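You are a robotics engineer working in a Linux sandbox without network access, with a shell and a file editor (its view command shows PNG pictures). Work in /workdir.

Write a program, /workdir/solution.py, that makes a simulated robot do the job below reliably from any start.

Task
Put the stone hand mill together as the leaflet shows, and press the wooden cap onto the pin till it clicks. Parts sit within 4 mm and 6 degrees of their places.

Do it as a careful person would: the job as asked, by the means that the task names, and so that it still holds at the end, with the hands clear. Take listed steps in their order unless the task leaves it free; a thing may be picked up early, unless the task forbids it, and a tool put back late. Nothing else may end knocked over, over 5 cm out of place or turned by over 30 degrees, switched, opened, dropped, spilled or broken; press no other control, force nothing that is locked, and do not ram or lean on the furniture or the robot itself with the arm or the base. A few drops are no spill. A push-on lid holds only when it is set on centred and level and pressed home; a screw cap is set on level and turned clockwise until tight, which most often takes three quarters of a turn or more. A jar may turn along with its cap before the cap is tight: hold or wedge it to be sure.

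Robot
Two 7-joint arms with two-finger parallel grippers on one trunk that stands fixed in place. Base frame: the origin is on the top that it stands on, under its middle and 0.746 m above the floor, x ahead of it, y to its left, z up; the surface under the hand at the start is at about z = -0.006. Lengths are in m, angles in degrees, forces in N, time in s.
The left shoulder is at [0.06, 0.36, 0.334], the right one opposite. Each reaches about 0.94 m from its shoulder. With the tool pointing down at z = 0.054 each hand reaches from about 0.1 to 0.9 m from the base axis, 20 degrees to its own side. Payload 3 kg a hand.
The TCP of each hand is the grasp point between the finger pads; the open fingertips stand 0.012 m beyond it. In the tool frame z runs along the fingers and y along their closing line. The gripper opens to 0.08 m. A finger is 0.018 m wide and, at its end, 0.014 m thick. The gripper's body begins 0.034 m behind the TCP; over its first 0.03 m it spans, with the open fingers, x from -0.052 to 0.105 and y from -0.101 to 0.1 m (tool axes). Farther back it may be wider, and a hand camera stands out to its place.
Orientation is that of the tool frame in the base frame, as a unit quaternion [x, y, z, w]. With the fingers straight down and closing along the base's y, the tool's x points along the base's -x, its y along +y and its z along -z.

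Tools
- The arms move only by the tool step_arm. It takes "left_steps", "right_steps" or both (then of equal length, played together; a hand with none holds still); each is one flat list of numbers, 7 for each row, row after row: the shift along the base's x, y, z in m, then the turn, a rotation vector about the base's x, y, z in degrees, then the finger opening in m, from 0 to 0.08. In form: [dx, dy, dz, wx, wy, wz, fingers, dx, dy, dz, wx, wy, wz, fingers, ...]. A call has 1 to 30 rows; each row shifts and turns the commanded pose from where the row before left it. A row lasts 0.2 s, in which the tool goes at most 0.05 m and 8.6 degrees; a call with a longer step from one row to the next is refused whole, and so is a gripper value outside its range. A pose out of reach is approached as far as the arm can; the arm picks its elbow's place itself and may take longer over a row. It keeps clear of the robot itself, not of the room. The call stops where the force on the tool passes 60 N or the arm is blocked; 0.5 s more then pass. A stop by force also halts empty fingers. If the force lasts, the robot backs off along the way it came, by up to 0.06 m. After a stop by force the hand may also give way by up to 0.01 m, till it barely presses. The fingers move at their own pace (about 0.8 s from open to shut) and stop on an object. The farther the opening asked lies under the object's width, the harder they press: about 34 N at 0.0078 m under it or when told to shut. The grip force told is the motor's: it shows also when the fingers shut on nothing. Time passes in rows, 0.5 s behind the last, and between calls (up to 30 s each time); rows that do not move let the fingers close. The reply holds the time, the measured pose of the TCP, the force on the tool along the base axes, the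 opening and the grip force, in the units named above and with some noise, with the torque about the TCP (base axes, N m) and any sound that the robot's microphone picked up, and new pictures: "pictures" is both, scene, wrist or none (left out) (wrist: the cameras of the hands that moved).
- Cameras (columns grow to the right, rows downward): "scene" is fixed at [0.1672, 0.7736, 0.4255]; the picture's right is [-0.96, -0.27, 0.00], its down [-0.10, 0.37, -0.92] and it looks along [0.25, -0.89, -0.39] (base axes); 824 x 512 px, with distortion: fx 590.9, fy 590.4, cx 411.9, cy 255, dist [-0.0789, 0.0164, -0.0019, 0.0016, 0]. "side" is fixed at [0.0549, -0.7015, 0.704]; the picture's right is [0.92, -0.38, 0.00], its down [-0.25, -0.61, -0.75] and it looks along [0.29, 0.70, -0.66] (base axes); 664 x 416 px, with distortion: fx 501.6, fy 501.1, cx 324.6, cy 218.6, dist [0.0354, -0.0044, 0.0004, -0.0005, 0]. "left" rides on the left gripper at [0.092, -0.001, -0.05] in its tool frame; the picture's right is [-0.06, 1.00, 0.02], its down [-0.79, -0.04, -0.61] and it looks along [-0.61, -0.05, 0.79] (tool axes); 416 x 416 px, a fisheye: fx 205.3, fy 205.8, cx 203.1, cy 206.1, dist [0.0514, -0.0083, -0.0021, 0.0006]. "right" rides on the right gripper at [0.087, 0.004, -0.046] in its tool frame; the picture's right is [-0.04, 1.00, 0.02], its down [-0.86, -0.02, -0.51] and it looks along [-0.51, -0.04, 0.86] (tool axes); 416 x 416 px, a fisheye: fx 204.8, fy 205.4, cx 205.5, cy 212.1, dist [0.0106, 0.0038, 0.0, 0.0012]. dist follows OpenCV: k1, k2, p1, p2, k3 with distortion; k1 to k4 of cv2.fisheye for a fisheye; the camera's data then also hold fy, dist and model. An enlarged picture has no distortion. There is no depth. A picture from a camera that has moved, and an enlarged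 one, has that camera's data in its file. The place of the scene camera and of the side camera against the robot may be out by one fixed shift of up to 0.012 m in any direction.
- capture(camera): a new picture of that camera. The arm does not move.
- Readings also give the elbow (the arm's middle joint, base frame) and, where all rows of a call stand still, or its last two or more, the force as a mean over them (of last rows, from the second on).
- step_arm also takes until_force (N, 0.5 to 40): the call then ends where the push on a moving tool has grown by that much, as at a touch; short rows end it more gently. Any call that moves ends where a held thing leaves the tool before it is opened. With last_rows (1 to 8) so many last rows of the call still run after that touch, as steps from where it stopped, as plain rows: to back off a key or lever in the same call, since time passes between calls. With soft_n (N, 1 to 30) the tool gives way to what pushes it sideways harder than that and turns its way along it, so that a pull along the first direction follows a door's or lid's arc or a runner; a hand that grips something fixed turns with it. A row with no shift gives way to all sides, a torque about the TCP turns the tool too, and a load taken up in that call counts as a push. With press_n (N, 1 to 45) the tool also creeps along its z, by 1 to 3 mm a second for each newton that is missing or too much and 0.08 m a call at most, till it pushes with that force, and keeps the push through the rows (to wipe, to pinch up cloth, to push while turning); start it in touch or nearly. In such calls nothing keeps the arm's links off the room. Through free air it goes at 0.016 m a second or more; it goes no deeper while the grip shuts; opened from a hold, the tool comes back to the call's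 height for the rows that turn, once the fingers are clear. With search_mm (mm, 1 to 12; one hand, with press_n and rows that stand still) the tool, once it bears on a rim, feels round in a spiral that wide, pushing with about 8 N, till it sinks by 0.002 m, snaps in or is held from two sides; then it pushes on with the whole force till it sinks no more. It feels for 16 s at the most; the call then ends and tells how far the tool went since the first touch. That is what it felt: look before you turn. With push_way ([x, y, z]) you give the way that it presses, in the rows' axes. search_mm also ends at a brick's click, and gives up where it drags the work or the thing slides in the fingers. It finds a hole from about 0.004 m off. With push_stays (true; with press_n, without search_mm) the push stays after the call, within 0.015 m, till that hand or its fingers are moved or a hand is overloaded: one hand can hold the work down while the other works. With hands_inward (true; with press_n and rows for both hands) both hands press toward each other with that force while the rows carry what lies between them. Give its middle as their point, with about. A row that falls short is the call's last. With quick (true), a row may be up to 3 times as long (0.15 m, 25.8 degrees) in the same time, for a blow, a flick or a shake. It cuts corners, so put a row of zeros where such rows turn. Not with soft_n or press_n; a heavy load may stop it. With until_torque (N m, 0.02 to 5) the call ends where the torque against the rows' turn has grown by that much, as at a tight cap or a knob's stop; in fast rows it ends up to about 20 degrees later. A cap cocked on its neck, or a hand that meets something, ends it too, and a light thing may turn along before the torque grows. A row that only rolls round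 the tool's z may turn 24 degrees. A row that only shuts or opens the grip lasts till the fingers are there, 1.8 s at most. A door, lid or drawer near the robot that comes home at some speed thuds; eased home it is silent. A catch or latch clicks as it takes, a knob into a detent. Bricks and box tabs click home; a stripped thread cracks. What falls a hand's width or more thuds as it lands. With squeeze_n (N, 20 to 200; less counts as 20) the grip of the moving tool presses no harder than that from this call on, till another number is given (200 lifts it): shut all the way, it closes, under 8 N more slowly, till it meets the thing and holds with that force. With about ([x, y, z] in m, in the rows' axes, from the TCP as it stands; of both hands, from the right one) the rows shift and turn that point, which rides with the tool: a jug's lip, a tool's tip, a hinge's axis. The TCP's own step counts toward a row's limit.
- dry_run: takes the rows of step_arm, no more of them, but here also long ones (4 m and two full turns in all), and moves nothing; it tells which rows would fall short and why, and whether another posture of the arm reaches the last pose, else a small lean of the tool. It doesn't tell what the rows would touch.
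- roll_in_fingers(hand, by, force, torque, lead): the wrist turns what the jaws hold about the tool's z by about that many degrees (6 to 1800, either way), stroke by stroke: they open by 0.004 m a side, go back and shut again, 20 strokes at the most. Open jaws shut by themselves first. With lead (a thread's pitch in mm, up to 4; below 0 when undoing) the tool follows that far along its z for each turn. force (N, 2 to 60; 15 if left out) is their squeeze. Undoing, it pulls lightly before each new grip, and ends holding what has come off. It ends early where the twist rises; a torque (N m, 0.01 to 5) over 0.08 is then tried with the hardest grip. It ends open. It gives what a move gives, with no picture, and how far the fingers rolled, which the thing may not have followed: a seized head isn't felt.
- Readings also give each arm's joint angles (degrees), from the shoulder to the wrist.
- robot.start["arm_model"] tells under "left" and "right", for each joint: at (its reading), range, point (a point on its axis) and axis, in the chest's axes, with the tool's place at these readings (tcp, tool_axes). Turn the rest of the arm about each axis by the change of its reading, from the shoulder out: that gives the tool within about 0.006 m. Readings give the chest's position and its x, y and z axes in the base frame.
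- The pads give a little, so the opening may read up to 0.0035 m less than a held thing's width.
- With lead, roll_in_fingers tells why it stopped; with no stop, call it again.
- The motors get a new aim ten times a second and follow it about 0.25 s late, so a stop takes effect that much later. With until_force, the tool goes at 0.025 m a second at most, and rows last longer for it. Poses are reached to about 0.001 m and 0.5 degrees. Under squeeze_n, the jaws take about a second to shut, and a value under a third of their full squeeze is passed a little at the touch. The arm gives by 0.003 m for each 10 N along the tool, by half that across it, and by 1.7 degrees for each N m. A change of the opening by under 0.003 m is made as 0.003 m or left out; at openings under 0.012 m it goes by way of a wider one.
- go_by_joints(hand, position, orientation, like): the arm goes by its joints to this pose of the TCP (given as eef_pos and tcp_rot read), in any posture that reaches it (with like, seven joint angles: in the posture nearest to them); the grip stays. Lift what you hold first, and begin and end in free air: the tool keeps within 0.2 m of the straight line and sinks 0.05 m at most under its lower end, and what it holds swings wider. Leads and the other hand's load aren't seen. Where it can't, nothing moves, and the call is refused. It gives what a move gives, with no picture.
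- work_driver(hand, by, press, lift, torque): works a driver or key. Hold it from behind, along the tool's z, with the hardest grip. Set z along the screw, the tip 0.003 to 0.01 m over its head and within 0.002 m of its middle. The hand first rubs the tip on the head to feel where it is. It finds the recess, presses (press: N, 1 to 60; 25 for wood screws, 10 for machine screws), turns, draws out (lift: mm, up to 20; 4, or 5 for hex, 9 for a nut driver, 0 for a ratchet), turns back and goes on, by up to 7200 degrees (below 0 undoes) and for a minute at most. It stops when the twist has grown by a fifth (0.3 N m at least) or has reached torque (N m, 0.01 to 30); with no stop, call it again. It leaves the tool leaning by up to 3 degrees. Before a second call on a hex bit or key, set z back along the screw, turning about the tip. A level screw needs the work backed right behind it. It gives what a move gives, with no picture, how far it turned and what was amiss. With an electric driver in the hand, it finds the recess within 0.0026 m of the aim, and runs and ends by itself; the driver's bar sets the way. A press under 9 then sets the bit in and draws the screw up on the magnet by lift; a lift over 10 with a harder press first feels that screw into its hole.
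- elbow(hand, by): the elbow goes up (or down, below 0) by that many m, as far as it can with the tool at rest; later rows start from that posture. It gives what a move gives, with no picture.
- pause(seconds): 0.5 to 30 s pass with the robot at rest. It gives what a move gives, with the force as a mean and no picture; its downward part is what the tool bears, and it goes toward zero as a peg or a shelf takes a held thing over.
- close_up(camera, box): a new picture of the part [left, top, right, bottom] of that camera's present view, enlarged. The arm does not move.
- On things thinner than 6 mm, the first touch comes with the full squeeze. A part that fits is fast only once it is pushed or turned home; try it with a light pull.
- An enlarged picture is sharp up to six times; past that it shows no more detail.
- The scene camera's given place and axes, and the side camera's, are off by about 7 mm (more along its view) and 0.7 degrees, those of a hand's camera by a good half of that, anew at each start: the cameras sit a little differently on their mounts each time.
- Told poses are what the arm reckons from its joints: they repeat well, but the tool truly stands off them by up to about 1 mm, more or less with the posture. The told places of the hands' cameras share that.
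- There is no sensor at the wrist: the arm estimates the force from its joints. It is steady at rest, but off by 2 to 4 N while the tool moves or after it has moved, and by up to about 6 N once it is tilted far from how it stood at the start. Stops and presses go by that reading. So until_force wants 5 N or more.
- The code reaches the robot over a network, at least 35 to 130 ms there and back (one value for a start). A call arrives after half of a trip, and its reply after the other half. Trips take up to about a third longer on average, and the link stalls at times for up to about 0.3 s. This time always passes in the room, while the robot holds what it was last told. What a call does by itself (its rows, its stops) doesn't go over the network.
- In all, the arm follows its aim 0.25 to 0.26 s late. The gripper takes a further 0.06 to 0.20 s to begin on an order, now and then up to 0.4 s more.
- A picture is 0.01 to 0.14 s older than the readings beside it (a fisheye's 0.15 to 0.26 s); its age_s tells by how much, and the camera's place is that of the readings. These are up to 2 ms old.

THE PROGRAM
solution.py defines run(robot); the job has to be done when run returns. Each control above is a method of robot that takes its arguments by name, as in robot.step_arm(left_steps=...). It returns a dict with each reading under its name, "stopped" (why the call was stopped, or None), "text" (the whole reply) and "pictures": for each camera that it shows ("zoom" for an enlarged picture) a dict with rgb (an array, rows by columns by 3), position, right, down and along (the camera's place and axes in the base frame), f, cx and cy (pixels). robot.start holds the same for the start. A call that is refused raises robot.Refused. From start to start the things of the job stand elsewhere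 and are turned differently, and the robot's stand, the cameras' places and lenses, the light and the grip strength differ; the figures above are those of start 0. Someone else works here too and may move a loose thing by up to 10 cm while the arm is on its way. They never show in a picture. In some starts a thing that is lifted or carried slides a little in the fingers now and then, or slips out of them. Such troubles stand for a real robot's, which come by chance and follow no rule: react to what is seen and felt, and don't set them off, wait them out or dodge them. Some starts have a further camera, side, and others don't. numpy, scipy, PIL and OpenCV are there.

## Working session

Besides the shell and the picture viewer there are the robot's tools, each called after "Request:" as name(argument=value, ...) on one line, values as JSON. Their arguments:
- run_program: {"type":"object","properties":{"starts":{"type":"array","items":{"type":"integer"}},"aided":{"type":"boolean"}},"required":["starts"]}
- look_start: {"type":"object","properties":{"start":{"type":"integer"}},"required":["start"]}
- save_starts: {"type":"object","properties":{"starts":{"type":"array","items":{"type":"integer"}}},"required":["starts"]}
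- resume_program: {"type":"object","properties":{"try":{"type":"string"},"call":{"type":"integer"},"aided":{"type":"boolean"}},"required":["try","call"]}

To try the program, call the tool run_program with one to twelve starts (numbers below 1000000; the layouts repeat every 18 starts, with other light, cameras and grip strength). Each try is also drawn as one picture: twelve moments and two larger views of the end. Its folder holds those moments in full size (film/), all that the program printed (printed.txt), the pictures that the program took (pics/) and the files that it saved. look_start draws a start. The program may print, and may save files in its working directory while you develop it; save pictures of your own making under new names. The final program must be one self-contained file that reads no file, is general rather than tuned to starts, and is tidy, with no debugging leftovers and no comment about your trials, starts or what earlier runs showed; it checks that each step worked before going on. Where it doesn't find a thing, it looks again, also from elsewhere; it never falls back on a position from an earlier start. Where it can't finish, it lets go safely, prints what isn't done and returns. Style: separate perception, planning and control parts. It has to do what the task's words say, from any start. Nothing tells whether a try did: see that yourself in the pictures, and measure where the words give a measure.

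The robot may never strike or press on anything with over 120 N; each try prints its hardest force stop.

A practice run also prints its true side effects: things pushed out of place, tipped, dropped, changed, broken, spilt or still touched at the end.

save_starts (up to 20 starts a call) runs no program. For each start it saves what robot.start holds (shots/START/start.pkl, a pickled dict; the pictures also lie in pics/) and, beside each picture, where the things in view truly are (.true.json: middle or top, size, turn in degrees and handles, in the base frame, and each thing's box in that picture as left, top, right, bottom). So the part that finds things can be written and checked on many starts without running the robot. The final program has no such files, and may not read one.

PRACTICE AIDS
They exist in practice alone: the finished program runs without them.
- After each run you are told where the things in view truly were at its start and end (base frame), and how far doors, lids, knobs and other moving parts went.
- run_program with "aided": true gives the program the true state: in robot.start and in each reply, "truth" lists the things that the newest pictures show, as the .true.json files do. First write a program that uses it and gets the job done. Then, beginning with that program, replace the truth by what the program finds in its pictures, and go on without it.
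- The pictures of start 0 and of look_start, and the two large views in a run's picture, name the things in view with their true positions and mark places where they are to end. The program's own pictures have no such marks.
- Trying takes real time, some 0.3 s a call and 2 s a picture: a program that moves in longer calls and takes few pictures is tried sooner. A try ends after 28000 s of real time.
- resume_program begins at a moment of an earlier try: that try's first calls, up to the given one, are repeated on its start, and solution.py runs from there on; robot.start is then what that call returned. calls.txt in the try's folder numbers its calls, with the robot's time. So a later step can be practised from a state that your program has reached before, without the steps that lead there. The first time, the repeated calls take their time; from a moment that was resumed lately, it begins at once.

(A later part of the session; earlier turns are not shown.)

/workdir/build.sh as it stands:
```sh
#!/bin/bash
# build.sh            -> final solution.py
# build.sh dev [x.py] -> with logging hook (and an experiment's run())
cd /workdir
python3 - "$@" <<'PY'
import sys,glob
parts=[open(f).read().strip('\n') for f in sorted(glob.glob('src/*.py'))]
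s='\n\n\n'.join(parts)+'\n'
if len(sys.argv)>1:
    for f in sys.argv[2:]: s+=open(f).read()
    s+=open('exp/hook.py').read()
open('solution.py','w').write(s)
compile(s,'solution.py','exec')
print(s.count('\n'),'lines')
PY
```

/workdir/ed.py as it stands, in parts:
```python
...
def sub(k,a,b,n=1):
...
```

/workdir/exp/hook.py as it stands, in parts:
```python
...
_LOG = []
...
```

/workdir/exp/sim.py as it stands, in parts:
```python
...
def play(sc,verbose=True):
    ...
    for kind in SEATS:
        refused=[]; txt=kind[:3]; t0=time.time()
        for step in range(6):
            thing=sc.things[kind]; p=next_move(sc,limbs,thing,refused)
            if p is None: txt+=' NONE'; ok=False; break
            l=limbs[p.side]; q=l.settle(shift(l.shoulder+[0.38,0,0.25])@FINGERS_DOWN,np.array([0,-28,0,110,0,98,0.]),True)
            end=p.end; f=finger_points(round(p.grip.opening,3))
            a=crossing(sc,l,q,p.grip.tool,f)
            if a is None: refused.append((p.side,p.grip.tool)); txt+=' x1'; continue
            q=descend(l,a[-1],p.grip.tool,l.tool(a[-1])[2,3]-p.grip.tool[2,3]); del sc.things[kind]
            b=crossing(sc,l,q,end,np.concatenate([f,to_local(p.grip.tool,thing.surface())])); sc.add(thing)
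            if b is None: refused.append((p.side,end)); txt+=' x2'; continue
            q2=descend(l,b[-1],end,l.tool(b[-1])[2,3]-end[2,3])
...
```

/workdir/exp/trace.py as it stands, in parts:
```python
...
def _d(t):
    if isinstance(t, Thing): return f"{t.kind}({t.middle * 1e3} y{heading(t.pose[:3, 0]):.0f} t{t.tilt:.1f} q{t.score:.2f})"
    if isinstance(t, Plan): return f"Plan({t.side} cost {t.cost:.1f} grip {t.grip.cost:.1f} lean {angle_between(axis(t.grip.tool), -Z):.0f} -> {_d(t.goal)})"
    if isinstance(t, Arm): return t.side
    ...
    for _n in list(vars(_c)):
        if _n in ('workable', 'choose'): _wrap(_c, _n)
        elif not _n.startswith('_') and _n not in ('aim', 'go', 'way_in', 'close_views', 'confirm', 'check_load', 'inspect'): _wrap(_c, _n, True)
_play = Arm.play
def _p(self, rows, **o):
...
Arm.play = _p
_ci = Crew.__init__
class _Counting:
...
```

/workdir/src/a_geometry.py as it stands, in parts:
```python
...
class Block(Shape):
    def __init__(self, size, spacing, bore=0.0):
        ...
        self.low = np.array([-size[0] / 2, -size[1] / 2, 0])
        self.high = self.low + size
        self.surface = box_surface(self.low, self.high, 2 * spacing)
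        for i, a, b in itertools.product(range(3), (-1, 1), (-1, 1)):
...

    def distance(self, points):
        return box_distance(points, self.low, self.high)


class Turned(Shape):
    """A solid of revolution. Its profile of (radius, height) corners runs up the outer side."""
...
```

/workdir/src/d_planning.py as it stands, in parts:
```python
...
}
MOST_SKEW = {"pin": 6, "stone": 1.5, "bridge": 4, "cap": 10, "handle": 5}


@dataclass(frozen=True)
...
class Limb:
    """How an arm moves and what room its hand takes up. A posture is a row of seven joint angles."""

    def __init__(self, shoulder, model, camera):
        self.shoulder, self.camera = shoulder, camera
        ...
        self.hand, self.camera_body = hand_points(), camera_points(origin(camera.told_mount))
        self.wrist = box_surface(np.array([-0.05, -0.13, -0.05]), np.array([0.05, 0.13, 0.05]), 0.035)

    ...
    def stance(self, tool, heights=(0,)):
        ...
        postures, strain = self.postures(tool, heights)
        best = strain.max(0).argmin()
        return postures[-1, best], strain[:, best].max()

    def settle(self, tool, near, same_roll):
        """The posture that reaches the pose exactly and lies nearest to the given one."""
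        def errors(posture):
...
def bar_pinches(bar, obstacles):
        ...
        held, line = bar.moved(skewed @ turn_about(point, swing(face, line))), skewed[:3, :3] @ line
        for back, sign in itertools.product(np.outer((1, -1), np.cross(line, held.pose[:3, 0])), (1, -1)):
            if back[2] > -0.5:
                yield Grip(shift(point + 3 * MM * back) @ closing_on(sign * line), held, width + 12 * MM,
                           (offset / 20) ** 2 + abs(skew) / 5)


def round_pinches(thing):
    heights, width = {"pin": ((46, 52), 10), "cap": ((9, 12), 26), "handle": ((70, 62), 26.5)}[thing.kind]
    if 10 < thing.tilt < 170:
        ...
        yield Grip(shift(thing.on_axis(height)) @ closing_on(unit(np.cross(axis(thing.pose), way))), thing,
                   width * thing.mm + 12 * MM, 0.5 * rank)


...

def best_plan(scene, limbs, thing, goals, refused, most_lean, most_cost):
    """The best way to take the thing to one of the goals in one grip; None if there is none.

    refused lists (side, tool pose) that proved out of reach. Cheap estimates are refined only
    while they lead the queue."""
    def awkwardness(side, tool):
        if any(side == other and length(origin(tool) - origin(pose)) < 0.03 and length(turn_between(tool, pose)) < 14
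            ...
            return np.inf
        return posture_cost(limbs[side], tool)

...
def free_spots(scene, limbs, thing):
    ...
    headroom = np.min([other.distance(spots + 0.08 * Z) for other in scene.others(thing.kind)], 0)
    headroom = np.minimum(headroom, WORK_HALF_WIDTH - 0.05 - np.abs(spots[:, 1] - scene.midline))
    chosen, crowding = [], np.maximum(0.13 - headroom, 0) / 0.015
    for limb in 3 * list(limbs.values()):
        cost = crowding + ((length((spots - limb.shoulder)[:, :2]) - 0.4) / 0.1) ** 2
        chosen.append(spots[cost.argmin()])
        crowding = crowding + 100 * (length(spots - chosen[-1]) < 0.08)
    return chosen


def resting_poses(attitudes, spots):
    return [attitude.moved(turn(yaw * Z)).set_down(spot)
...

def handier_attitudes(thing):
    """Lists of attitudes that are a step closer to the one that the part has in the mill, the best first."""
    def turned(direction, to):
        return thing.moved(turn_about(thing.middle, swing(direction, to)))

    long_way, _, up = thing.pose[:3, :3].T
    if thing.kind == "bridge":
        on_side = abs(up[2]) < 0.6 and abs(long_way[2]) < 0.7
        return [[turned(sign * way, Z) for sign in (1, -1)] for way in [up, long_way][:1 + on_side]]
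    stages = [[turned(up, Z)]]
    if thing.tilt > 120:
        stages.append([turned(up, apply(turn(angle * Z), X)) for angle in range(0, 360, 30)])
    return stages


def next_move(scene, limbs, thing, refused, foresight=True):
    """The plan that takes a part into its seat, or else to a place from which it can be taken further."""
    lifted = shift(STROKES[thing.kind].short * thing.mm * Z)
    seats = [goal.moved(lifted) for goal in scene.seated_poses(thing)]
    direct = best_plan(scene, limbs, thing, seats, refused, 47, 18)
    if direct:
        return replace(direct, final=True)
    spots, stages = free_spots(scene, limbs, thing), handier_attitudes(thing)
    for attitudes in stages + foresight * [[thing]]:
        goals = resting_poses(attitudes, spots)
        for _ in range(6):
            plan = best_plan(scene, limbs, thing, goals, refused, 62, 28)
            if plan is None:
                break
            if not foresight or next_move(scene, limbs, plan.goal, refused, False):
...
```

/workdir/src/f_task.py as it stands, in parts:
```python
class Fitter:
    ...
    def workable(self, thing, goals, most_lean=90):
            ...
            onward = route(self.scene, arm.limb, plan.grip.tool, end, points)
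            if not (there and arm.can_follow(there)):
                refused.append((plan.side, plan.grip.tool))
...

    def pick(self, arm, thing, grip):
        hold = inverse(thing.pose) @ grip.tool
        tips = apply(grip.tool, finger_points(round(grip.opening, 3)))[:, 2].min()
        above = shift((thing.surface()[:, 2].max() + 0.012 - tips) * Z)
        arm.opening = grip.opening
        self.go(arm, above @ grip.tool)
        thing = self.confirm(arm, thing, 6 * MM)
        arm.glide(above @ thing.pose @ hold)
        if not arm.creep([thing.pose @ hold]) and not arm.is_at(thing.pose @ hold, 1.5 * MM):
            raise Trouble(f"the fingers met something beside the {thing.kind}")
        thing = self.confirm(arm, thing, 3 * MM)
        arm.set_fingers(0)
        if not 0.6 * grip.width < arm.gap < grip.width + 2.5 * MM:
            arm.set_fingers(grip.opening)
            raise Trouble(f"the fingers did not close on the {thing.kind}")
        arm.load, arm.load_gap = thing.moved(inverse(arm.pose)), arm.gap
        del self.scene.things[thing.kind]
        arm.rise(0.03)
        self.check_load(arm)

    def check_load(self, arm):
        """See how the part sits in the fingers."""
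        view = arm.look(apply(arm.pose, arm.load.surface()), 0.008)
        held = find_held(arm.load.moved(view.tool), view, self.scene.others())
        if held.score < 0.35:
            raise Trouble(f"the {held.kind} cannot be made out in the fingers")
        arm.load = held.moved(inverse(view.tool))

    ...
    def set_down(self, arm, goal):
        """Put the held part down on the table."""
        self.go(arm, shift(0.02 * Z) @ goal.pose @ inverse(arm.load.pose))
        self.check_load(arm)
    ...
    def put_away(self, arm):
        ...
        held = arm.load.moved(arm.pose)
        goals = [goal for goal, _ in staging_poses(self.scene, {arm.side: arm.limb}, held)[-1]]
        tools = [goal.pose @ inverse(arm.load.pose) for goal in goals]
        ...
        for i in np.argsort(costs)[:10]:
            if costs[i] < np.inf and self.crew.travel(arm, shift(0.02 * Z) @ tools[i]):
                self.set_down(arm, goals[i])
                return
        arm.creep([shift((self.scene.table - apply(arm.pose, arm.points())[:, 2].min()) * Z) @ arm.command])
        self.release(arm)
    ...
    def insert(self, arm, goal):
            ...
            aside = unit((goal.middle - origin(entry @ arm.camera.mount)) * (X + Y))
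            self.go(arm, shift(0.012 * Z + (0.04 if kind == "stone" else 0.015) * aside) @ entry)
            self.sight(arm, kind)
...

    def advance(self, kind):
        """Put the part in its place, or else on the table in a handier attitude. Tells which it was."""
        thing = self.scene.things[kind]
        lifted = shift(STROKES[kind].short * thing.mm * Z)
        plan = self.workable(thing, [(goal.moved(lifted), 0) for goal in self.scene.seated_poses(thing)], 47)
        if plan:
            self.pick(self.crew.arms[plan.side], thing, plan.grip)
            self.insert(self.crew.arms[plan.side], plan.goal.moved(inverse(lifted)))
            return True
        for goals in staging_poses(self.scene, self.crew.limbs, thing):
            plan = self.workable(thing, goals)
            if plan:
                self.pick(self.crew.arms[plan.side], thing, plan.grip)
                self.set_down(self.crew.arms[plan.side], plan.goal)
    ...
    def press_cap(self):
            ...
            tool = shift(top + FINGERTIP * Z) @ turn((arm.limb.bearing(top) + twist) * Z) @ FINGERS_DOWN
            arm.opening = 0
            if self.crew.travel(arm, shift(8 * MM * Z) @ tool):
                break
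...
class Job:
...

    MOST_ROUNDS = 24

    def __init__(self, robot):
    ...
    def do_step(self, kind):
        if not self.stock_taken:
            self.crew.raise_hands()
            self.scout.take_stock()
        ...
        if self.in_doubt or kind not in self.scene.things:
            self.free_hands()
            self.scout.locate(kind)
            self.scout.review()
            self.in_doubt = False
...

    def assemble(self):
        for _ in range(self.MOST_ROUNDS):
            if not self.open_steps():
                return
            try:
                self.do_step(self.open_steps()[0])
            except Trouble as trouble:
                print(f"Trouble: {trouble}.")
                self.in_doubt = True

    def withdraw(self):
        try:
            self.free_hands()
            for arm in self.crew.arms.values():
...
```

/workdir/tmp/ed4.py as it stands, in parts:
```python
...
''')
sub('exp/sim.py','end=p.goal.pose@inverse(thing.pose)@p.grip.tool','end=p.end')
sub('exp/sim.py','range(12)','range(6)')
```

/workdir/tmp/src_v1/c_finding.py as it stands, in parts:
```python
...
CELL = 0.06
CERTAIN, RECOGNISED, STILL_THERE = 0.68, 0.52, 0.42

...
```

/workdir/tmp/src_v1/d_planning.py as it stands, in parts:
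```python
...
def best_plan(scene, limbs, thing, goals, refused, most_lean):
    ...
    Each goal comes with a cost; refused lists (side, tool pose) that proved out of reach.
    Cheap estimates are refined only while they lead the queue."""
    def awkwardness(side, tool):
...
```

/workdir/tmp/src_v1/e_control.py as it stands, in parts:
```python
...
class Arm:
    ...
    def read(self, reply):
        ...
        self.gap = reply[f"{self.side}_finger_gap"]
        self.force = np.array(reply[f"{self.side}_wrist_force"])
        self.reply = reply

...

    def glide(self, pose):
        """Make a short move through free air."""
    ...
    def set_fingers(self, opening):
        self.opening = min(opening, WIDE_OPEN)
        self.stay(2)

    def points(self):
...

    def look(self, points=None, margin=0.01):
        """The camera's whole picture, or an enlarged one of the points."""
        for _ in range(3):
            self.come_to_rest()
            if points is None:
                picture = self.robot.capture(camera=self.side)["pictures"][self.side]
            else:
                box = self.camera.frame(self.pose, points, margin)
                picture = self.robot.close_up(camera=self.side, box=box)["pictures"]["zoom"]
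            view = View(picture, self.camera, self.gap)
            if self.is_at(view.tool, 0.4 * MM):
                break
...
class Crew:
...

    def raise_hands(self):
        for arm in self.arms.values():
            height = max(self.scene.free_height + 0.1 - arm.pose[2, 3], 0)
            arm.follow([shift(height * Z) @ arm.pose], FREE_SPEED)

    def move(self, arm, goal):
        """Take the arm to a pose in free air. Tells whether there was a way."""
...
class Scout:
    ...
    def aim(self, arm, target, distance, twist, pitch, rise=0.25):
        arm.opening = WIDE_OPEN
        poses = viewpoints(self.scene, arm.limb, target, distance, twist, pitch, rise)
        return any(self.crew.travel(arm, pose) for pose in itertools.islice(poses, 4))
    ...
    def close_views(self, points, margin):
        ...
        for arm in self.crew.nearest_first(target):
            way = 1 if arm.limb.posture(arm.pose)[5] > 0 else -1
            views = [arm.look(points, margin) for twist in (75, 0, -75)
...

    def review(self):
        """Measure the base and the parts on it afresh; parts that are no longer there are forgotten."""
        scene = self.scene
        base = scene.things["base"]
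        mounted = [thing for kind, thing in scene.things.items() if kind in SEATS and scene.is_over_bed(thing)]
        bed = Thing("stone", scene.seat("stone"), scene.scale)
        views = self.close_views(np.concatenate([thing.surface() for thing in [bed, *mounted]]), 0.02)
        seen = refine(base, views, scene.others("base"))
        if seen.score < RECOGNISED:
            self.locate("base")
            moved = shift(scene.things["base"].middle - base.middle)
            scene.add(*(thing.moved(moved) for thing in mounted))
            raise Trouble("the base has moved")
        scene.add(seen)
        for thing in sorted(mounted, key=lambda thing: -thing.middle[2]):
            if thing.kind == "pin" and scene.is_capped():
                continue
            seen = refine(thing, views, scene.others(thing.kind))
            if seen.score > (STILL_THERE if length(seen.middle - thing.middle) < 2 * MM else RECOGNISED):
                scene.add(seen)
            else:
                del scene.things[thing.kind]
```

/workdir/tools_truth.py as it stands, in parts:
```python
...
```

View /workdir/tmp/m.png

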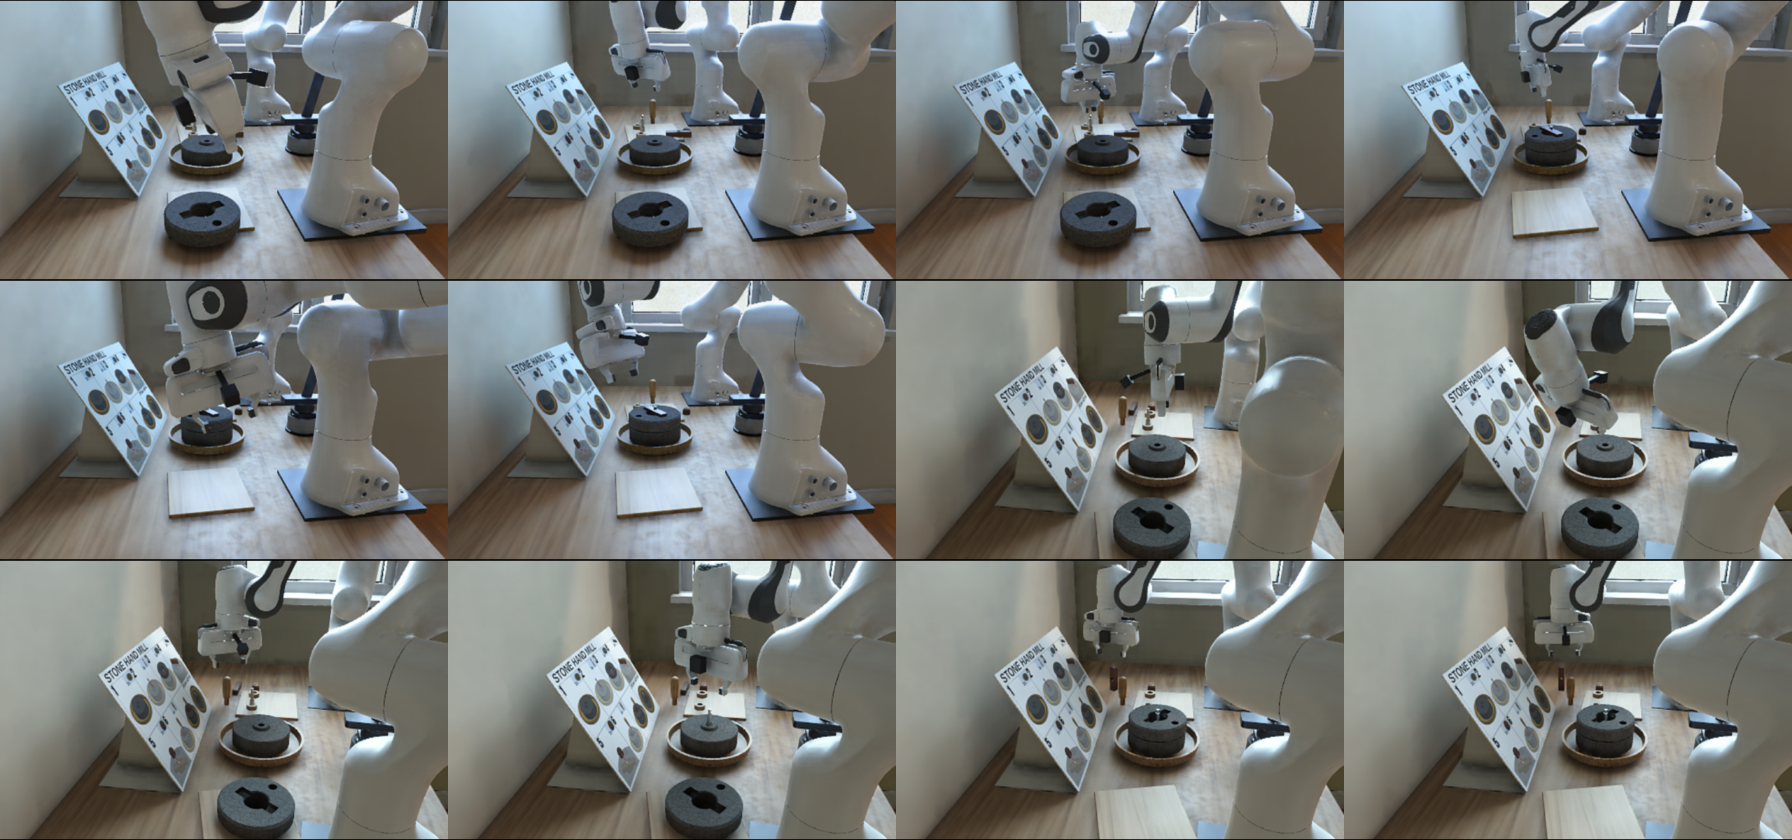

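```bash
cd /workdir && cat > tmp/ed5.py <<'EOF'
from ed import *
sub('d','self.wrist = box_surface(np.array([-0.05, -0.13, -0.05]), np.array([0.05, 0.13, 0.05]), 0.035)','self.wrist = points_on(((-50, -60, -50), (50, 130, 50), 35))')
sub('d','''        for back, sign in itertools.product(np.outer((1, -1), np.cross(line, held.pose[:3, 0])), (1, -1)):
            if back[2] > -0.5:
                yield Grip(shift(point + 3 * MM * back) @ closing_on(sign * line), held, width + 12 * MM,
                           (offset / 20) ** 2 + abs(skew) / 5)
''','''        for back, sign in itertools.product(np.outer((3, -3, 6, -6), np.cross(line, held.pose[:3, 0])), (1, -1)):
            if back[2] > -1:
                yield Grip(shift(point + back * MM) @ closing_on(sign * line), held, width + 12 * MM,
                           (offset / 20) ** 2 + abs(skew) / 5 + 1.5 * (length(back) - 3))
''')
redef('d','crossing','''
def joint_line(start, end):
    return np.linspace(start, end, int(np.abs((end - start) / [3, 3, 3, 3, 6, 6, 10]).max()) + 2)


def crossing(scene, limb, posture, goal, carried, sink=0.0):
    """Postures that lead over the things, from straight above the hand to straight above the goal.

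    carried are the points of the fingers and their load, in the tool frame; sink tells how much
    lower than the goal the hand is to go later. Gives None if there is no such way."""
    def room(posture):
        tool = limb.tool(posture)
        return min(arm_clearance(scene, limb, tool, posture), scene.clearance(apply(tool, carried)),
                   apply(tool, points)[:, 2].min() - scene.free_height + 0.022)

    def ways(first, last):
        yield joint_line(first, last)
        halfway = limb.tool((first + last) / 2)
        inward = (origin(start) + origin(goal)) / 2 - origin(halfway) - 0.04 * X
        via = limb.settle(shift(inward * (X + Y)) @ halfway, (first + last) / 2, False)
        if limb.stance(limb.tool(via))[1] < np.inf:
            yield np.concatenate([joint_line(first, via), joint_line(via, last)[1:]])

    start, points = limb.tool(posture), np.concatenate([limb.hand, limb.camera_body, carried])
    for floor in scene.free_height + np.arange(0, 0.25, 0.025):
        up, down = (max(floor - apply(pose, points)[:, 2].min(), 0) for pose in (start, goal))
        rough, strain = limb.stance(goal, np.linspace(-sink, down, 3))
        if strain == np.inf:
            break
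        first = limb.settle(shift(up * Z) @ start, posture, False)
        last = limb.settle(shift(down * Z) @ goal, rough, True)
        needed = min(room(first) - 2 * MM, room(last) - 2 * MM, 0.012)
        for way in ways(first, last):
            if all(room(between) > needed for between in way):
                return way
    return None
''')
redef('d','handier_attitudes','''
def handier_attitudes(thing):
    """The attitudes that are a quarter turn at most away, and closer to the one that the part has in the mill."""
    def turned(direction, to):
        return thing.moved(turn_about(thing.middle, swing(direction, to)))

    long_way, _, up = thing.pose[:3, :3].T
    if thing.kind == "bridge":
        # The hand is too wide to roll the bridge over near the table, so it goes by way of standing on end.
        way = long_way if abs(up[2]) < 0.7 and abs(long_way[2]) < 0.7 else up
        return [turned(sign * way, Z) for sign in (1, -1) if sign * way[2] > -0.5]
    if thing.tilt > 120:
        return [turned(up, X)]
    return [turned(up, Z)]


def is_handy(scene, limbs, thing):
    """Whether a hand can lean in from the side from which the part gets its next quarter turn."""
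    for attitude, limb in itertools.product(handier_attitudes(thing), limbs.values()):
        rotation = turn_between(thing.pose, attitude.pose)
        if length(rotation) < 45:
            return True
        tool = shift(thing.middle + 0.02 * Z) @ turn(-rotation / 2) @ closing_on(-unit(rotation))
        posture, strain = limb.stance(tool, WAY_DOWN)
        if (strain + limb.stance(tool @ turn(180 * Z), WAY_DOWN)[1] < 7
                and arm_clearance(scene, limb, tool, posture, thing.kind) > 0.012):
            return True
    return False
''')
redef('d','next_move','''
def next_move(scene, limbs, thing, refused):
    """The plan that takes a part into its seat, or else to a place from which it can be taken further."""
    lifted = shift(STROKES[thing.kind].short * thing.mm * Z)
    seats = [goal.moved(lifted) for goal in scene.seated_poses(thing)]
    direct = best_plan(scene, limbs, thing, seats, refused, 47, 13 if thing.kind == "bridge" else 18)
    if direct:
        return replace(direct, final=True)
    spots = free_spots(scene, limbs, thing)
    for attitudes in (handier_attitudes(thing), [levelled(thing)]):
        goals = [goal for goal in resting_poses(attitudes, spots) if is_handy(scene, limbs, goal)]
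        plan = best_plan(scene, limbs, thing, goals, refused, 62, 32)
        if plan:
            return plan
    return None
''')
sub('d','''def resting_poses(''','''def levelled(thing):
    """The part in the nearest attitude in which it can rest on a level top."""
    ways = [*thing.pose[:3, :3].T] if thing.kind == "bridge" else [axis(thing.pose)]
    if thing.kind != "bridge" and 45 < thing.tilt < 135:
        ways = [unit(Z - axis(thing.pose)[2] * axis(thing.pose))]
    up = max(ways, key=lambda way: abs(way[2]))
    return thing.moved(turn_about(thing.middle, swing(up * np.sign(up[2]), Z)))


def resting_poses(''')
sub('exp/sim.py','l.shoulder+[0.38,0,0.25]','[0.44,np.clip(l.shoulder[1],sc.midline-0.42,sc.midline+0.42),0.58]')
EOF
python3 -c "exec(open('tmp/ed5.py').read())"; export OMP_NUM_THREADS=1;  (timeout 500 python3 exp/sim.py "range(0,9)" > tmp/o1.txt 2>&1 &  timeout 500 python3 exp/sim.py "[*range(9,18),24]" > tmp/o2.txt 2>&1; wait); cat tmp/o1.txt tmp/o2.txt
```

```text
0 pin l0 | sto r0 | bri r2 | cap r1 | han l2
1 pin l0 | sto r2 | bri r6(22>14) | cap l1 | han l1
2 pin l0 | sto r2 | bri l2 | cap l1 | han l1
3 pin l0 | sto r1 | bri l7(11>0) | cap r3(11>11) | han r0
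4 pin r1(11>11) | sto r2 | bri l9(0>8) | cap l2(11>11) | han l3(22>22)
5 pin l0 | sto r0 | bri l9(11>11) l3(11>11) l3(11>11) l3(11>11) l3(11>11) l3(11>11) 70s | cap l3(11>11) | han r0
6 pin l1 | sto r0 | bri l13 l2 7s | cap l1 | han r0
7 pin l0 | sto r1 | bri l22(55>35) r14(44>46) r3 22s | cap l0 | han l1
8 pin r0 | sto r0 | bri r7(22>22) | cap l3 | han l0
9 pin l2(11>11) | sto r0 | bri l4 | cap r2(11>11) | han r0
10 pin r1(11>11) | sto l0 | bri r7(22>22) | cap r1(11>11) | han NONE
11 pin r0 | sto r0 | bri r7(0>15) | cap l3(11>11) | han r1(11>11)
12 pin r0 | sto r1 | bri r2 | cap r1 | han r10(44>42)
13 pin l0 | sto r1 | bri l3 | cap l9(22>22)[sw-10 q16,125,-5,-4,-25] 4s | han l1
14 pin l0 | sto r0 | bri l6(0>8) | cap l1 | han r0
15 pin l0 | sto r0 | bri l2 | cap l1 | han l1
16 pin r0 | sto r1 | bri l2(11>0) | cap r1 | han l1
17 pin r5(22>22) | sto l0 | bri r10(33>33) | cap r4(22>22) | han l5(22>22) 4s
24 pin l1 | sto r0 | bri x2 x2 x2 l19 r17(44>46) l0 74s | cap l1 | han r0
```

```bash
cd /workdir && cat > exp/k4.py <<'EOF'
exec(open('exp/sim.py').read().split("if __name__")[0])
for n in eval(sys.argv[1]):
    sc=mkscene(n); kind=sys.argv[2]
    for k in SEATS:
        if k==kind: break
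        sc.add(sc.things[k].at(sc.seat(k)))
    th=sc.things[kind]; spots=free_spots(sc,limbs,th); print(n,sc.midline,sc.far_edge,np.round(spots,2).tolist())
    G=resting_poses(handier_attitudes(th)[:1],spots)
    print(np.array([is_handy(sc,limbs,g) for g in G]).reshape(6,18)*1)
    rot=turn_between(th.pose,handier_attitudes(th)[0].pose); top=np.cross(Z,unit(rot))
    tool=shift(th.middle+0.029*top+0.008*Z)@turn(-rot/2)@closing_on(-unit(rot)); print('cam up',tool[2,0],'lean to top',-axis(tool)@top)
    hold=inverse(th.pose)@tool
    for s,l in limbs.items():
        print(s,posture_cost(l,tool),crowding_cost(sc,l,tool,0.03,th))
        for row in np.array(G,object).reshape(6,18):
            print(''.join('.' if posture_cost(l,g.pose@hold)==np.inf else 'x' if crowding_cost(sc,l,g.pose@hold,0.03,g)==np.inf else 'O' for g in row))
EOF
python3 exp/k4.py "[5]" bridge;  python3 exp/k3.py "[10]" handle
```

```text
5 0.0 0.6272192963666124 [[0.51, -0.36, -0.0], [0.46, 0.38, -0.0], [0.43, -0.41, -0.0], [0.38, 0.43, -0.0], [0.51, -0.26, -0.0], [0.36, 0.15, -0.0]]
[[0 0 0 0 0 0 0 0 0 0 0 0 0 0 0 0 0 0]
 [0 0 0 0 0 0 0 0 0 0 0 0 0 0 0 0 0 0]
 [0 0 0 0 0 0 1 0 0 0 0 0 0 0 0 1 0 0]
 [0 0 0 0 0 0 0 0 0 0 0 0 0 0 0 0 0 0]
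 [0 0 0 0 0 0 0 0 0 0 0 0 0 0 0 0 0 0]
 [0 0 0 0 0 0 0 0 0 0 0 0 0 0 0 0 0 0]]
cam up 0.7071067811865476 lean to top 0.7071067811865476
right inf inf
..........xxxxxxx.
......OOxxx.......
.........xxxxxxxx.
......xOOO........
......x...xxxxxxx.
x......xx...xxxxxx
left inf inf
.OxO.............x
x...O......xxxxxxx
OOOO.............O
x...........xxxxxx
..x.............x.
..O.x....xxxxxxxx.
10 handle o=[ 184.4 -212.4    5.7] mid=[ 177. -259.    9.] yaw=81.0 tilt=86.0 s=1.0286 score=0.00 [-0.16 -0.99  0.07] min dist [('base', 68), ('rack', 34)]
   right 260 28 0 []
   left 260 204 6 [[11.6, 44.0], [11.7, 44.0], [12.2, 44.0]]
```

```bash
cd /workdir && cat > tmp/ed6.py <<'EOF'
from ed import *
sub('d','''    headroom = np.minimum(headroom, WORK_HALF_WIDTH - 0.05 - np.abs(spots[:, 1] - scene.midline))
    chosen, crowding = [], np.maximum(0.13 - headroom, 0) / 0.015
    for limb in 3 * list(limbs.values()):
        cost = crowding + ((length((spots - limb.shoulder)[:, :2]) - 0.4) / 0.1) ** 2
''','''    to_edges = np.minimum(scene.far_edge - spots[:, 0], WORK_HALF_WIDTH - np.abs(spots[:, 1] - scene.midline))
    chosen, crowding = [], np.maximum(0.12 - headroom, 0) / 0.02 + np.maximum(0.28 - to_edges, 0) / 0.04
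    for limb in 4 * list(limbs.values()):
        cost = crowding + ((length((spots - limb.shoulder)[:, :2]) - 0.33) / 0.08) ** 2
''')
sub('d','(length(spots - chosen[-1]) < 0.08)','(length(spots - chosen[-1]) < 0.07)')
sub('d','''{"pin": ((46, 52), 10), "cap": ((9, 12), 26), "handle": ((70, 62), 26.5)}''','''{"pin": ((46, 52, 38), 10), "cap": ((9, 12), 26), "handle": ((70, 62, 48, 34), 26.5)}''')
sub('d','12 * MM, 0.5 * rank)','12 * MM, 0.5 * rank ** 2)')
sub('exp/sim.py','range(6)','range(9)')
EOF
python3 -c "exec(open('tmp/ed6.py').read())"; export OMP_NUM_THREADS=1; python3 exp/k4.py "[5]" bridge 2>&1 | head -1;  (timeout 500 python3 exp/sim.py "[5,7,10]" > tmp/o1.txt 2>&1 &  timeout 500 python3 exp/sim.py "[24,23,25]" > tmp/o2.txt 2>&1; wait); cat tmp/o1.txt tmp/o2.txt
```

```text
5 0.0 0.6272192963666124 [[0.46, -0.41, -0.0], [0.36, 0.15, -0.0], [0.41, -0.46, -0.0], [0.43, 0.36, -0.0], [0.46, -0.33, -0.0], [0.16, 0.13, -0.0], [0.34, -0.46, -0.0], [0.28, 0.26, 0.01]]
5 pin l0 | sto r0 | bri r1 r19(33>57)[sw10 q18,113,149,23,-172] l14(44>46) r2 26s | cap l3(11>11) | han r0
7 pin l0 | sto r1 | bri l17(44>46) r13(44>46) l2 14s | cap l0 | han l1
10 pin r1(11>11) | sto l0 | bri r7(22>22) | cap r1(11>11) | han l11(22>18)[sw6 q-20,156,-11,23,-203] r13(44>46)
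24 pin l1 | sto r0 | bri r28(33>57) r15(44>46) l2 25s | cap l1 | han r0
23 pin l0 | sto r0 | bri r1 l13(44>46) l13(44>46) r2 19s | cap l3(11>11) | han r0
25 pin l0 | sto r1 | bri l18(44>46) r12(44>46) l2 15s | cap l0 | han l1
```

```bash
cd /workdir && sed -n 1,40p runs/017_start19/calls.txt | cut -c1-60 | paste - - - - ; wc -l runs/017_start19/calls.txt; tail -1 runs/017_start19/calls.txt | cut -c1-60; awk '{print $4}' runs/017_start19/calls.txt | sort | uniq -c | head; cat > exp/k5.py <<'EOF'
exec(open('exp/off.py').read())
V=load('017_start19')
for i,(a,b) in enumerate(zip(V,V[1:])):
    d=length(origin(a.tool)-origin(b.tool))*1e3
    if d<3 and i<45: print(i,a.tag[-28:],round(d,2),round(length(turn_between(a.tool,b.tool)),2),end=' ; ')
print(len(V))
EOF
python3 exp/k5.py
```

```text
1 0.0 s capture	2 0.1 s capture	3 1.9 s step_arm	4 3.8 s step_arm
5 3.9 s dry_run	6 6.6 s step_arm	7 6.8 s dry_run	8 9.8 s step_arm
9 10.8 s pause	10 11.8 s pause	11 11.9 s capture	12 11.9 s dry_run
13 14.7 s step_arm	14 15.7 s pause	15 16.8 s pause	16 16.8 s capture
17 17.9 s pause	18 17.9 s capture	19 19.0 s pause	20 19.0 s capture
21 20.9 s dry_run	22 23.1 s step_arm	23 24.1 s pause	24 25.1 s pause
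25 25.3 s close_up	26 26.3 s pause	27 26.4 s close_up	28 27.4 s pause
29 27.6 s close_up	30 27.7 s dry_run	31 31.0 s step_arm	32 32.1 s pause
33 32.1 s close_up	34 32.2 s dry_run	35 35.5 s step_arm	36 36.6 s pause
37 36.6 s close_up	38 37.7 s pause	39 37.8 s close_up	40 38.8 s pause
560 runs/017_start19/calls.txt
560 658.1 s step_arm
     24 capture
    134 close_up
     93 dry_run
    181 pause
    128 step_arm
1 take_stock/g/find_base 0.0 0.0 ; 2 take_stock/g/find_base 0.0 0.0 ; 4 find_base/g/calibrate 0.0 0.0 ; 5 find_base/g/calibrate 0.1 0.0 ; 8 find_base/g/calibrate 0.0 0.0 ; 9 find_base/g/calibrate 0.0 0.0 ; 12 find_base/g/calibrate 0.0 0.0 ; 13 find_base/g/calibrate 0.0 0.0 ; 15 find_base/g/calibrate 0.14 0.0 ; 16 find_base/g/calibrate 0.0 0.0 ; 18 look_over/g/survey 0.01 0.01 ; 19 look_over/g/survey 0.0 0.0 ; 21 look_over/g/survey 0.0 0.0 ; 22 look_over/g/survey 0.0 0.0 ; 26 look_over/g/survey 0.0 0.0 ; 27 look_over/g/survey 0.0 0.0 ; 30 search/inspect/close_views 0.01 0.0 ; 31 search/inspect/close_views 0.11 0.01 ; 33 search/inspect/close_views 0.0 0.0 ; 34 search/inspect/close_views 0.0 0.0 ; 36 search/inspect/close_views 0.01 0.01 ; 37 search/inspect/close_views 0.01 0.0 ; 42 take_stock/g/calibrate 0.0 0.0 ; 43 take_stock/g/calibrate 0.0 0.0 ; 156
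```

```bash
cd /workdir && cat > tmp/ed7.py <<'EOF'
from ed import *
# --- planning: refusals live in the limb; crossing gives its corners
sub('d','''        self.wrist = points_on(((-50, -60, -50), (50, 130, 50), 35))
''','''        self.wrist = points_on(((-50, -60, -50), (50, 130, 50), 35))
        self.barred = []
''')
sub('d','''A posture is a row of seven joint angles."""''','''A posture is a row of seven joint angles.

    barred lists the poses that the arm has failed to get to."""''')
sub('d','''        best = strain.max(0).argmin()
        return postures[-1, best], strain[:, best].max()
''','''        best = strain.max(0).argmin()
        barred = any(length((origin(tool) - origin(pose)) / [1, 1, 4]) < 0.03 and length(turn_between(tool, pose)) < 10
                     for pose in self.barred)
        return postures[-1, best], np.inf if barred else strain[:, best].max()
''')
sub('d','def best_plan(scene, limbs, thing, goals, refused, most_lean, most_cost):','def best_plan(scene, limbs, thing, goals, most_lean, most_cost):')
sub('d','''    refused lists (side, tool pose) that proved out of reach. Cheap estimates are refined only
    while they lead the queue."""''','''    Cheap estimates are refined only while they lead the queue."""''')
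redef('d','awkwardness','')
sub('d','awkwardness(side, ','posture_cost(limbs[side], ',0)
redef('d','next_move','''
def next_move(scene, limbs, thing):
    """The plan that takes a part into its seat, or else to a place from which it can be taken further."""
    lifted = shift(STROKES[thing.kind].short * thing.mm * Z)
    seats = [goal.moved(lifted) for goal in scene.seated_poses(thing)]
    direct = best_plan(scene, limbs, thing, seats, 47, 10 if thing.kind == "bridge" else 18)
    if direct:
        return replace(direct, final=True)
    spots = free_spots(scene, limbs, thing)
    for attitudes, most_cost in ((handier_attitudes(thing), 21), ([levelled(thing)], 32)):
        goals = [goal for goal in resting_poses(attitudes, spots) if is_handy(scene, limbs, goal)]
        plan = best_plan(scene, limbs, thing, goals, 62, most_cost)
        if plan:
            return plan
    return None
''')
sub('d','''        yield joint_line(first, last)
''','''        yield [first, last]
''')
sub('d','yield np.concatenate([joint_line(first, via), joint_line(via, last)[1:]])','yield [first, via, last]')
sub('d','if all(room(between) > needed for between in way):','if all(room(between) > needed for between in joint_line(way, 3)):')
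redef('d','joint_line','''
def joint_line(postures, step):
    """Postures on the way through the given ones, between which no big joint turns by more than the step."""
    for start, end in zip(postures, postures[1:]):
        count = int(np.abs((end - start) / [1, 1, 1, 1, 2, 2, 4]).max() / step) + 1
        yield from np.linspace(start, end, count + 1)[1:]
''')
sub('a','''        self.high = self.low + size
''','''        self.high, self.bore = self.low + size, bore
''')
sub('a','''        return box_distance(points, self.low, self.high)


class Turned''','''        solid = box_distance(points, self.low, self.high)
        return np.maximum(solid, self.bore - length(points[..., :2])) if self.bore else solid


class Turned''')
# --- control
redef('e','can_follow','')
sub('e','''        self.force = np.array(reply[f"{self.side}_wrist_force"])
''','''        self.posture = np.array(reply[f"{self.side}_joint angles"])
        self.force = np.array(reply[f"{self.side}_wrist_force"])
''')
redef('e','play','''
    def order(self, control, goal, **arguments):
        """Give the robot an order that is to bring the hand to the goal, and take in its reply."""
        try:
            self.read(control(**arguments))
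        except self.robot.Refused as refusal:
            raise Trouble(f"a move was refused: {refusal}") from refusal
        self.heard_click |= bool(re.search(r"heard:.*(snap|click)", self.reply["text"]))
        on_course = goal is not None and not self.reply["stopped"] and self.is_at(goal, 2 * MM)
        self.command = blend(goal, self.pose, 0.35) if on_course else self.pose
        if self.load and self.gap < self.load_gap / 2:
            kind, self.load = self.load.kind, None
            raise Trouble(f"the {kind} slipped out of the fingers")

    def play(self, poses, **options):
        self.order(self.robot.step_arm, None if "press_n" in options else poses[-1], **self.steps(poses), **options)

    def swing(self, postures):
        """Go through the postures by the joints. Tells whether the arm came to the last without being stopped."""
        for posture in joint_line(postures, 45):
            pose = self.limb.tool(posture)
            self.order(self.robot.go_by_joints, pose, hand=self.side, position=origin(pose).tolist(),
                       orientation=Rotation.from_matrix(pose[:3, :3]).as_quat().tolist(), like=posture.tolist())
            if self.reply["stopped"]:
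                return False
        return True
''')
redef('e','look','''
    def look(self, points=None, margin=0.01):
        """The camera's whole picture, or an enlarged one of the points."""
        self.come_to_rest()
        if points is None:
            picture = self.robot.capture(camera=self.side)["pictures"][self.side]
        else:
            box = self.camera.frame(self.pose, points, margin)
            picture = self.robot.close_up(camera=self.side, box=box)["pictures"]["zoom"]
        return View(picture, self.camera, self.gap)
''')
redef('e','move','''
    def move(self, arm, goal, sink=0.0):
        """Take the arm to a pose in free air, from which it is to sink further. Tells whether there was a way."""
        speed, points = CARRY_SPEED if arm.load else FREE_SPEED, np.concatenate([arm.limb.hand, arm.carried()])
        if length((apply(goal, points) - apply(arm.pose, points))[:, :2]).max() < 0.03:
            free = arm.follow([goal], speed)
        else:
            postures = crossing(self.scene, arm.limb, arm.posture, goal, arm.carried(), sink)
            if postures is None:
                return False
            arm.limb.barred.append(goal)
            free = (arm.approach(arm.limb.tool(postures[0]), speed) and arm.swing([arm.posture, *postures[1:]])
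                    and arm.approach(goal, speed))
            arm.limb.barred.pop()
        if not free or not arm.is_at(goal, 5 * MM):
            arm.limb.barred.append(goal)
            raise Trouble(f"the {arm.side} arm was stopped on its way")
        return True
''')
redef('e','travel','''
    def travel(self, arm, goal, sink=0.0):
        self.call(arm)
        return self.move(arm, goal, sink)
''')
sub('e','''    def glide(self, pose):''','''    def approach(self, pose, speed):
        return self.is_at(pose, 2 * MM) or self.follow([pose], speed)

    def glide(self, pose):''')
redef('e','points','''
    def carried(self):
        """Points on the fingers and their load, in the tool frame."""
        fingers = finger_points(round(max(self.gap, self.opening), 3))
        return np.concatenate([fingers, self.load.surface()]) if self.load else fingers
''')
sub('e','''        self.opening = min(opening, WIDE_OPEN)
        self.stay(2)
''','''        if opening != self.opening:
            self.opening = min(opening, WIDE_OPEN)
            self.stay(2)
''')
sub('e','        arm.opening = WIDE_OPEN\n','        arm.set_fingers(WIDE_OPEN)\n')
sub('e','way = 1 if arm.limb.posture(arm.pose)[5] > 0 else -1','way = -1 if (arm.posture * arm.limb.signs)[6] > 0 else 1')
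redef('f','go','''
    def go(self, arm, goal, sink):
        if not self.crew.travel(arm, goal, sink):
            arm.limb.barred.append(goal)
            raise Trouble(f"the {arm.side} arm cannot get to its work")
''')
redef('f','workable','''
    def choose(self, thing):
        """The best move for the part to which, and through which, its arm finds a way."""
        for _ in range(12):
            plan = next_move(self.scene, self.crew.limbs, thing)
            if plan is None:
                break
            arm, fingers = self.crew.arms[plan.side], finger_points(round(plan.grip.opening, 3))
            there = crossing(self.scene, arm.limb, arm.posture, plan.grip.tool, fingers)
            loaded = np.concatenate([fingers, to_local(plan.grip.tool, plan.grip.held.surface())])
            if there and crossing(self.scene, arm.limb, there[-1], plan.end, loaded):
                return plan
            arm.limb.barred.append(plan.end if there else plan.grip.tool)
        raise Trouble(f"there is no way to take hold of the {thing.kind}")
''')
redef('f','pick','''
    def pick(self, arm, thing, grip):
        hold, settling = inverse(thing.pose) @ grip.tool, inverse(thing.pose) @ grip.held.pose
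        tips = apply(grip.tool, finger_points(round(grip.opening, 3)))[:, 2].min()
        height = thing.surface()[:, 2].max() + 0.012 - tips
        arm.set_fingers(grip.opening)
        self.go(arm, shift(height * Z) @ grip.tool, height)
        thing = self.confirm(arm, thing, 6 * MM)
        arm.glide(shift(height * Z) @ thing.pose @ hold)
        if not arm.creep([thing.pose @ hold]) and not arm.is_at(thing.pose @ hold, 1.5 * MM):
            raise Trouble(f"the fingers met something beside the {thing.kind}")
        thing = self.confirm(arm, thing, 3 * MM)
        arm.set_fingers(0)
        if not 0.6 < arm.gap / (THICKNESS[thing.kind] * thing.mm) < 1.5:
            arm.set_fingers(grip.opening)
            raise Trouble(f"the fingers did not close on the {thing.kind}")
        arm.load, arm.load_gap = thing.at(inverse(arm.pose) @ thing.pose @ settling), arm.gap
        del self.scene.things[thing.kind]
        arm.rise(0.03)
        self.check_load(arm)
''')
sub('d','''"cap": 10, "handle": 5}
''','''"cap": 10, "handle": 5}
THICKNESS = {"pin": 10, "stone": STONE_RADIUS - EYE_RADIUS, "bridge": BRIDGE_SIZE[1], "cap": 26, "handle": 26.5}
''')
sub('d','''heights, width = {"pin": ((46, 52, 38), 10), "cap": ((9, 12), 26), "handle": ((70, 62, 48, 34), 26.5)}''','''heights = {"pin": (46, 52, 38), "cap": (9, 12), "handle": (70, 62, 48, 34)}''')
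sub('d','width * thing.mm + 12 * MM, 0.5','THICKNESS[thing.kind] * thing.mm + 12 * MM, 0.5')
sub('f','held = find_held(arm.load.moved(view.tool), view','held = find_held(arm.load.moved(arm.pose), view')
sub('f','arm.load = held.moved(inverse(view.tool))','arm.load = held.moved(inverse(arm.pose))')
sub('f','self.go(arm, shift(0.02 * Z) @ goal.pose @ inverse(arm.load.pose))','self.go(arm, shift(0.02 * Z) @ goal.pose @ inverse(arm.load.pose), 0.02)')
sub('f','goals = [goal for goal, _ in staging_poses(self.scene, {arm.side: arm.limb}, held)[-1]]','goals = resting_poses([held], free_spots(self.scene, {arm.side: arm.limb}, held))')
sub('f','shift(0.02 * Z) @ tools[i]):','shift(0.02 * Z) @ tools[i], 0.02):')
sub('f','apply(arm.pose, arm.points())','apply(arm.pose, arm.carried())')
sub('f','* aside) @ entry)','* aside) @ entry, 0.015 + stroke.way * MM)')
redef('f','advance','''
    def advance(self, kind):
        """Put the part in its place, or else on the table where it lies more handily. Tells which it was."""
        thing = self.scene.things[kind]
        plan = self.choose(thing)
        arm = self.crew.arms[plan.side]
        self.pick(arm, thing, plan.grip)
        if plan.final:
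            self.insert(arm, plan.goal.moved(shift(-STROKES[kind].short * thing.mm * Z)))
        else:
            self.set_down(arm, plan.goal)
        return plan.final
''')
sub('f','''            arm.opening = 0
            if self.crew.travel(arm, shift(8 * MM * Z) @ tool):''','''            arm.set_fingers(0)
            if self.crew.travel(arm, shift(8 * MM * Z) @ tool, 0.02):''')
sub('f','''    MOST_ROUNDS = 24
''','''    MOST_ROUNDS, MOST_TROUBLES = 24, 3
''')
redef('f','assemble','''
    def assemble(self):
        troubles = 0
        for _ in range(self.MOST_ROUNDS):
            if not self.open_steps() or troubles == self.MOST_TROUBLES:
                return
            try:
                self.do_step(self.open_steps()[0])
            except Trouble as trouble:
                print(f"Trouble: {trouble}.")
                self.in_doubt = True
                troubles += 1
''')
sub('f','''            self.free_hands()
            self.scout.locate(kind)''','''            self.free_hands()
            self.crew.raise_hands()
            self.scout.locate(kind)''')
redef('e','raise_hands','''
    def raise_hands(self):
        for arm in self.arms.values():
            points = apply(arm.pose, np.concatenate([arm.limb.body(arm.posture), arm.carried()]))
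            arm.approach(shift(max(self.scene.free_height - points[:, 2].min(), 0) * Z) @ arm.pose, CARRY_SPEED)
''')
redef('e','review','''
    def review(self):
        """Measure the base and the parts on it afresh; a part that is no longer there is sought."""
        def stayed(thing, seen, least):
            return seen.score > (least if length(seen.middle - thing.middle) < 2 * MM else RECOGNISED)

        scene = self.scene
        base = scene.things["base"]
        mounted = [thing for kind, thing in scene.things.items() if kind in SEATS and scene.is_over_bed(thing)]
        enclosed = scene.is_seated("pin") and scene.is_seated("stone")
        views = self.close_views(np.concatenate([thing.surface() for thing in [base, *mounted]]), 0)
        seen = refine(base, views, scene.others("base"))
        if not stayed(base, seen, FAINT):
            self.locate("base")
            moved = shift(scene.things["base"].middle - base.middle)
            scene.add(*(thing.moved(moved) for thing in mounted))
            raise Trouble("the base has moved")
        scene.add(seen)
        for thing in sorted(mounted, key=lambda thing: -thing.middle[2]):
            if thing.kind == "pin" and scene.is_capped():
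                continue
            seen = refine(thing, views, scene.others(thing.kind))
            if stayed(thing, seen, STILL_THERE):
                scene.add(seen)
            elif not (thing.kind == "pin" and enclosed):
                self.locate(thing.kind)
''')
sub('e','[base, *mounted]]), 0)','[bed, *mounted]]), 0.025)')
sub('e','''        enclosed = scene''','''        bed = Thing("stone", scene.seat("stone"), scene.scale)
        enclosed = scene''')
sub('c','CERTAIN, RECOGNISED, STILL_THERE = 0.68, 0.52, 0.42','CERTAIN, RECOGNISED, STILL_THERE, FAINT = 0.68, 0.52, 0.42, 0.35')
# --- dev trace
s=open('exp/trace.py').read()
i=s.index('_play = Arm.play'); j=s.index('_ci = Crew')
s=s[:i]+'''_order = Arm.order
def _p(self, control, goal, **o):
    start = origin(self.command).copy(); t0 = self.reply['clock']
    try: _order(self, control, goal, **o)
    finally:
        r = self.reply; _CLK[0] = r['clock']; like = o.get('like')
        o = {k: v for k, v in o.items() if k in ('until_force', 'press_n', 'search_mm')}
        extra = ' '.join(l for l in r['text'].split('\\n') if not l.startswith(('left', 'right', 'chest', 'clock', 'truth', 'stops so')))
        asked = (start if goal is None else origin(goal)) - start; err = origin(self.pose) - start - asked
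        q = self.posture * self.limb.signs; sw = np.degrees(np.arcsin((turn(q[0] * Z) @ turn(q[1] * Y) @ turn(q[2] * Z))[2, 1]))
        if like: o = f'J {r["clock"] - t0:.1f}s dq {np.abs(self.posture - like).max():.0f} {np.round(self.posture).astype(int)}'
        _say('   ', self.side[0], o or '', 'ask', asked * 1e3, 'err', err * 1e3, 'z', round(self.pose[2, 3] * 1e3, 1), 'F', self.force, 'gap', round(self.gap * 1e3, 1), f'SWIVEL {sw:.0f}' if abs(sw) > 18 else '', extra.replace('the force on the tool changed by as much as was asked', 'force').split('; the commanded')[0][:230])
Arm.order = _p
_look = Arm.look
def _l(self, *a):
    v = _look(self, *a); _LOG[v.index]['arm_pose'] = self.pose; return v
Arm.look = _l
'''+s[j:]
s=s.replace("lean {angle_between(axis(t.grip.tool), -Z):.0f} ->","lean {angle_between(axis(t.grip.tool), -Z):.0f}>{angle_between(axis(t.end), -Z):.0f} {'final' if t.final else 'stage'} ->")
open('exp/trace.py','w').write(s)
sub('exp/sim.py','next_move(sc,limbs,thing,refused)','next_move(sc,limbs,thing)')
sub('exp/sim.py','refused.append((p.side,p.grip.tool))','l.barred.append(p.grip.tool)')
sub('exp/sim.py','refused.append((p.side,end))','l.barred.append(end)')
sub('exp/sim.py','refused=[]; txt','[x.barred.clear() for x in limbs.values()]; txt')
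EOF
python3 -c "exec(open('tmp/ed7.py').read())" && ./build.sh dev exp/trace.py
```

```text
2024 lines
```

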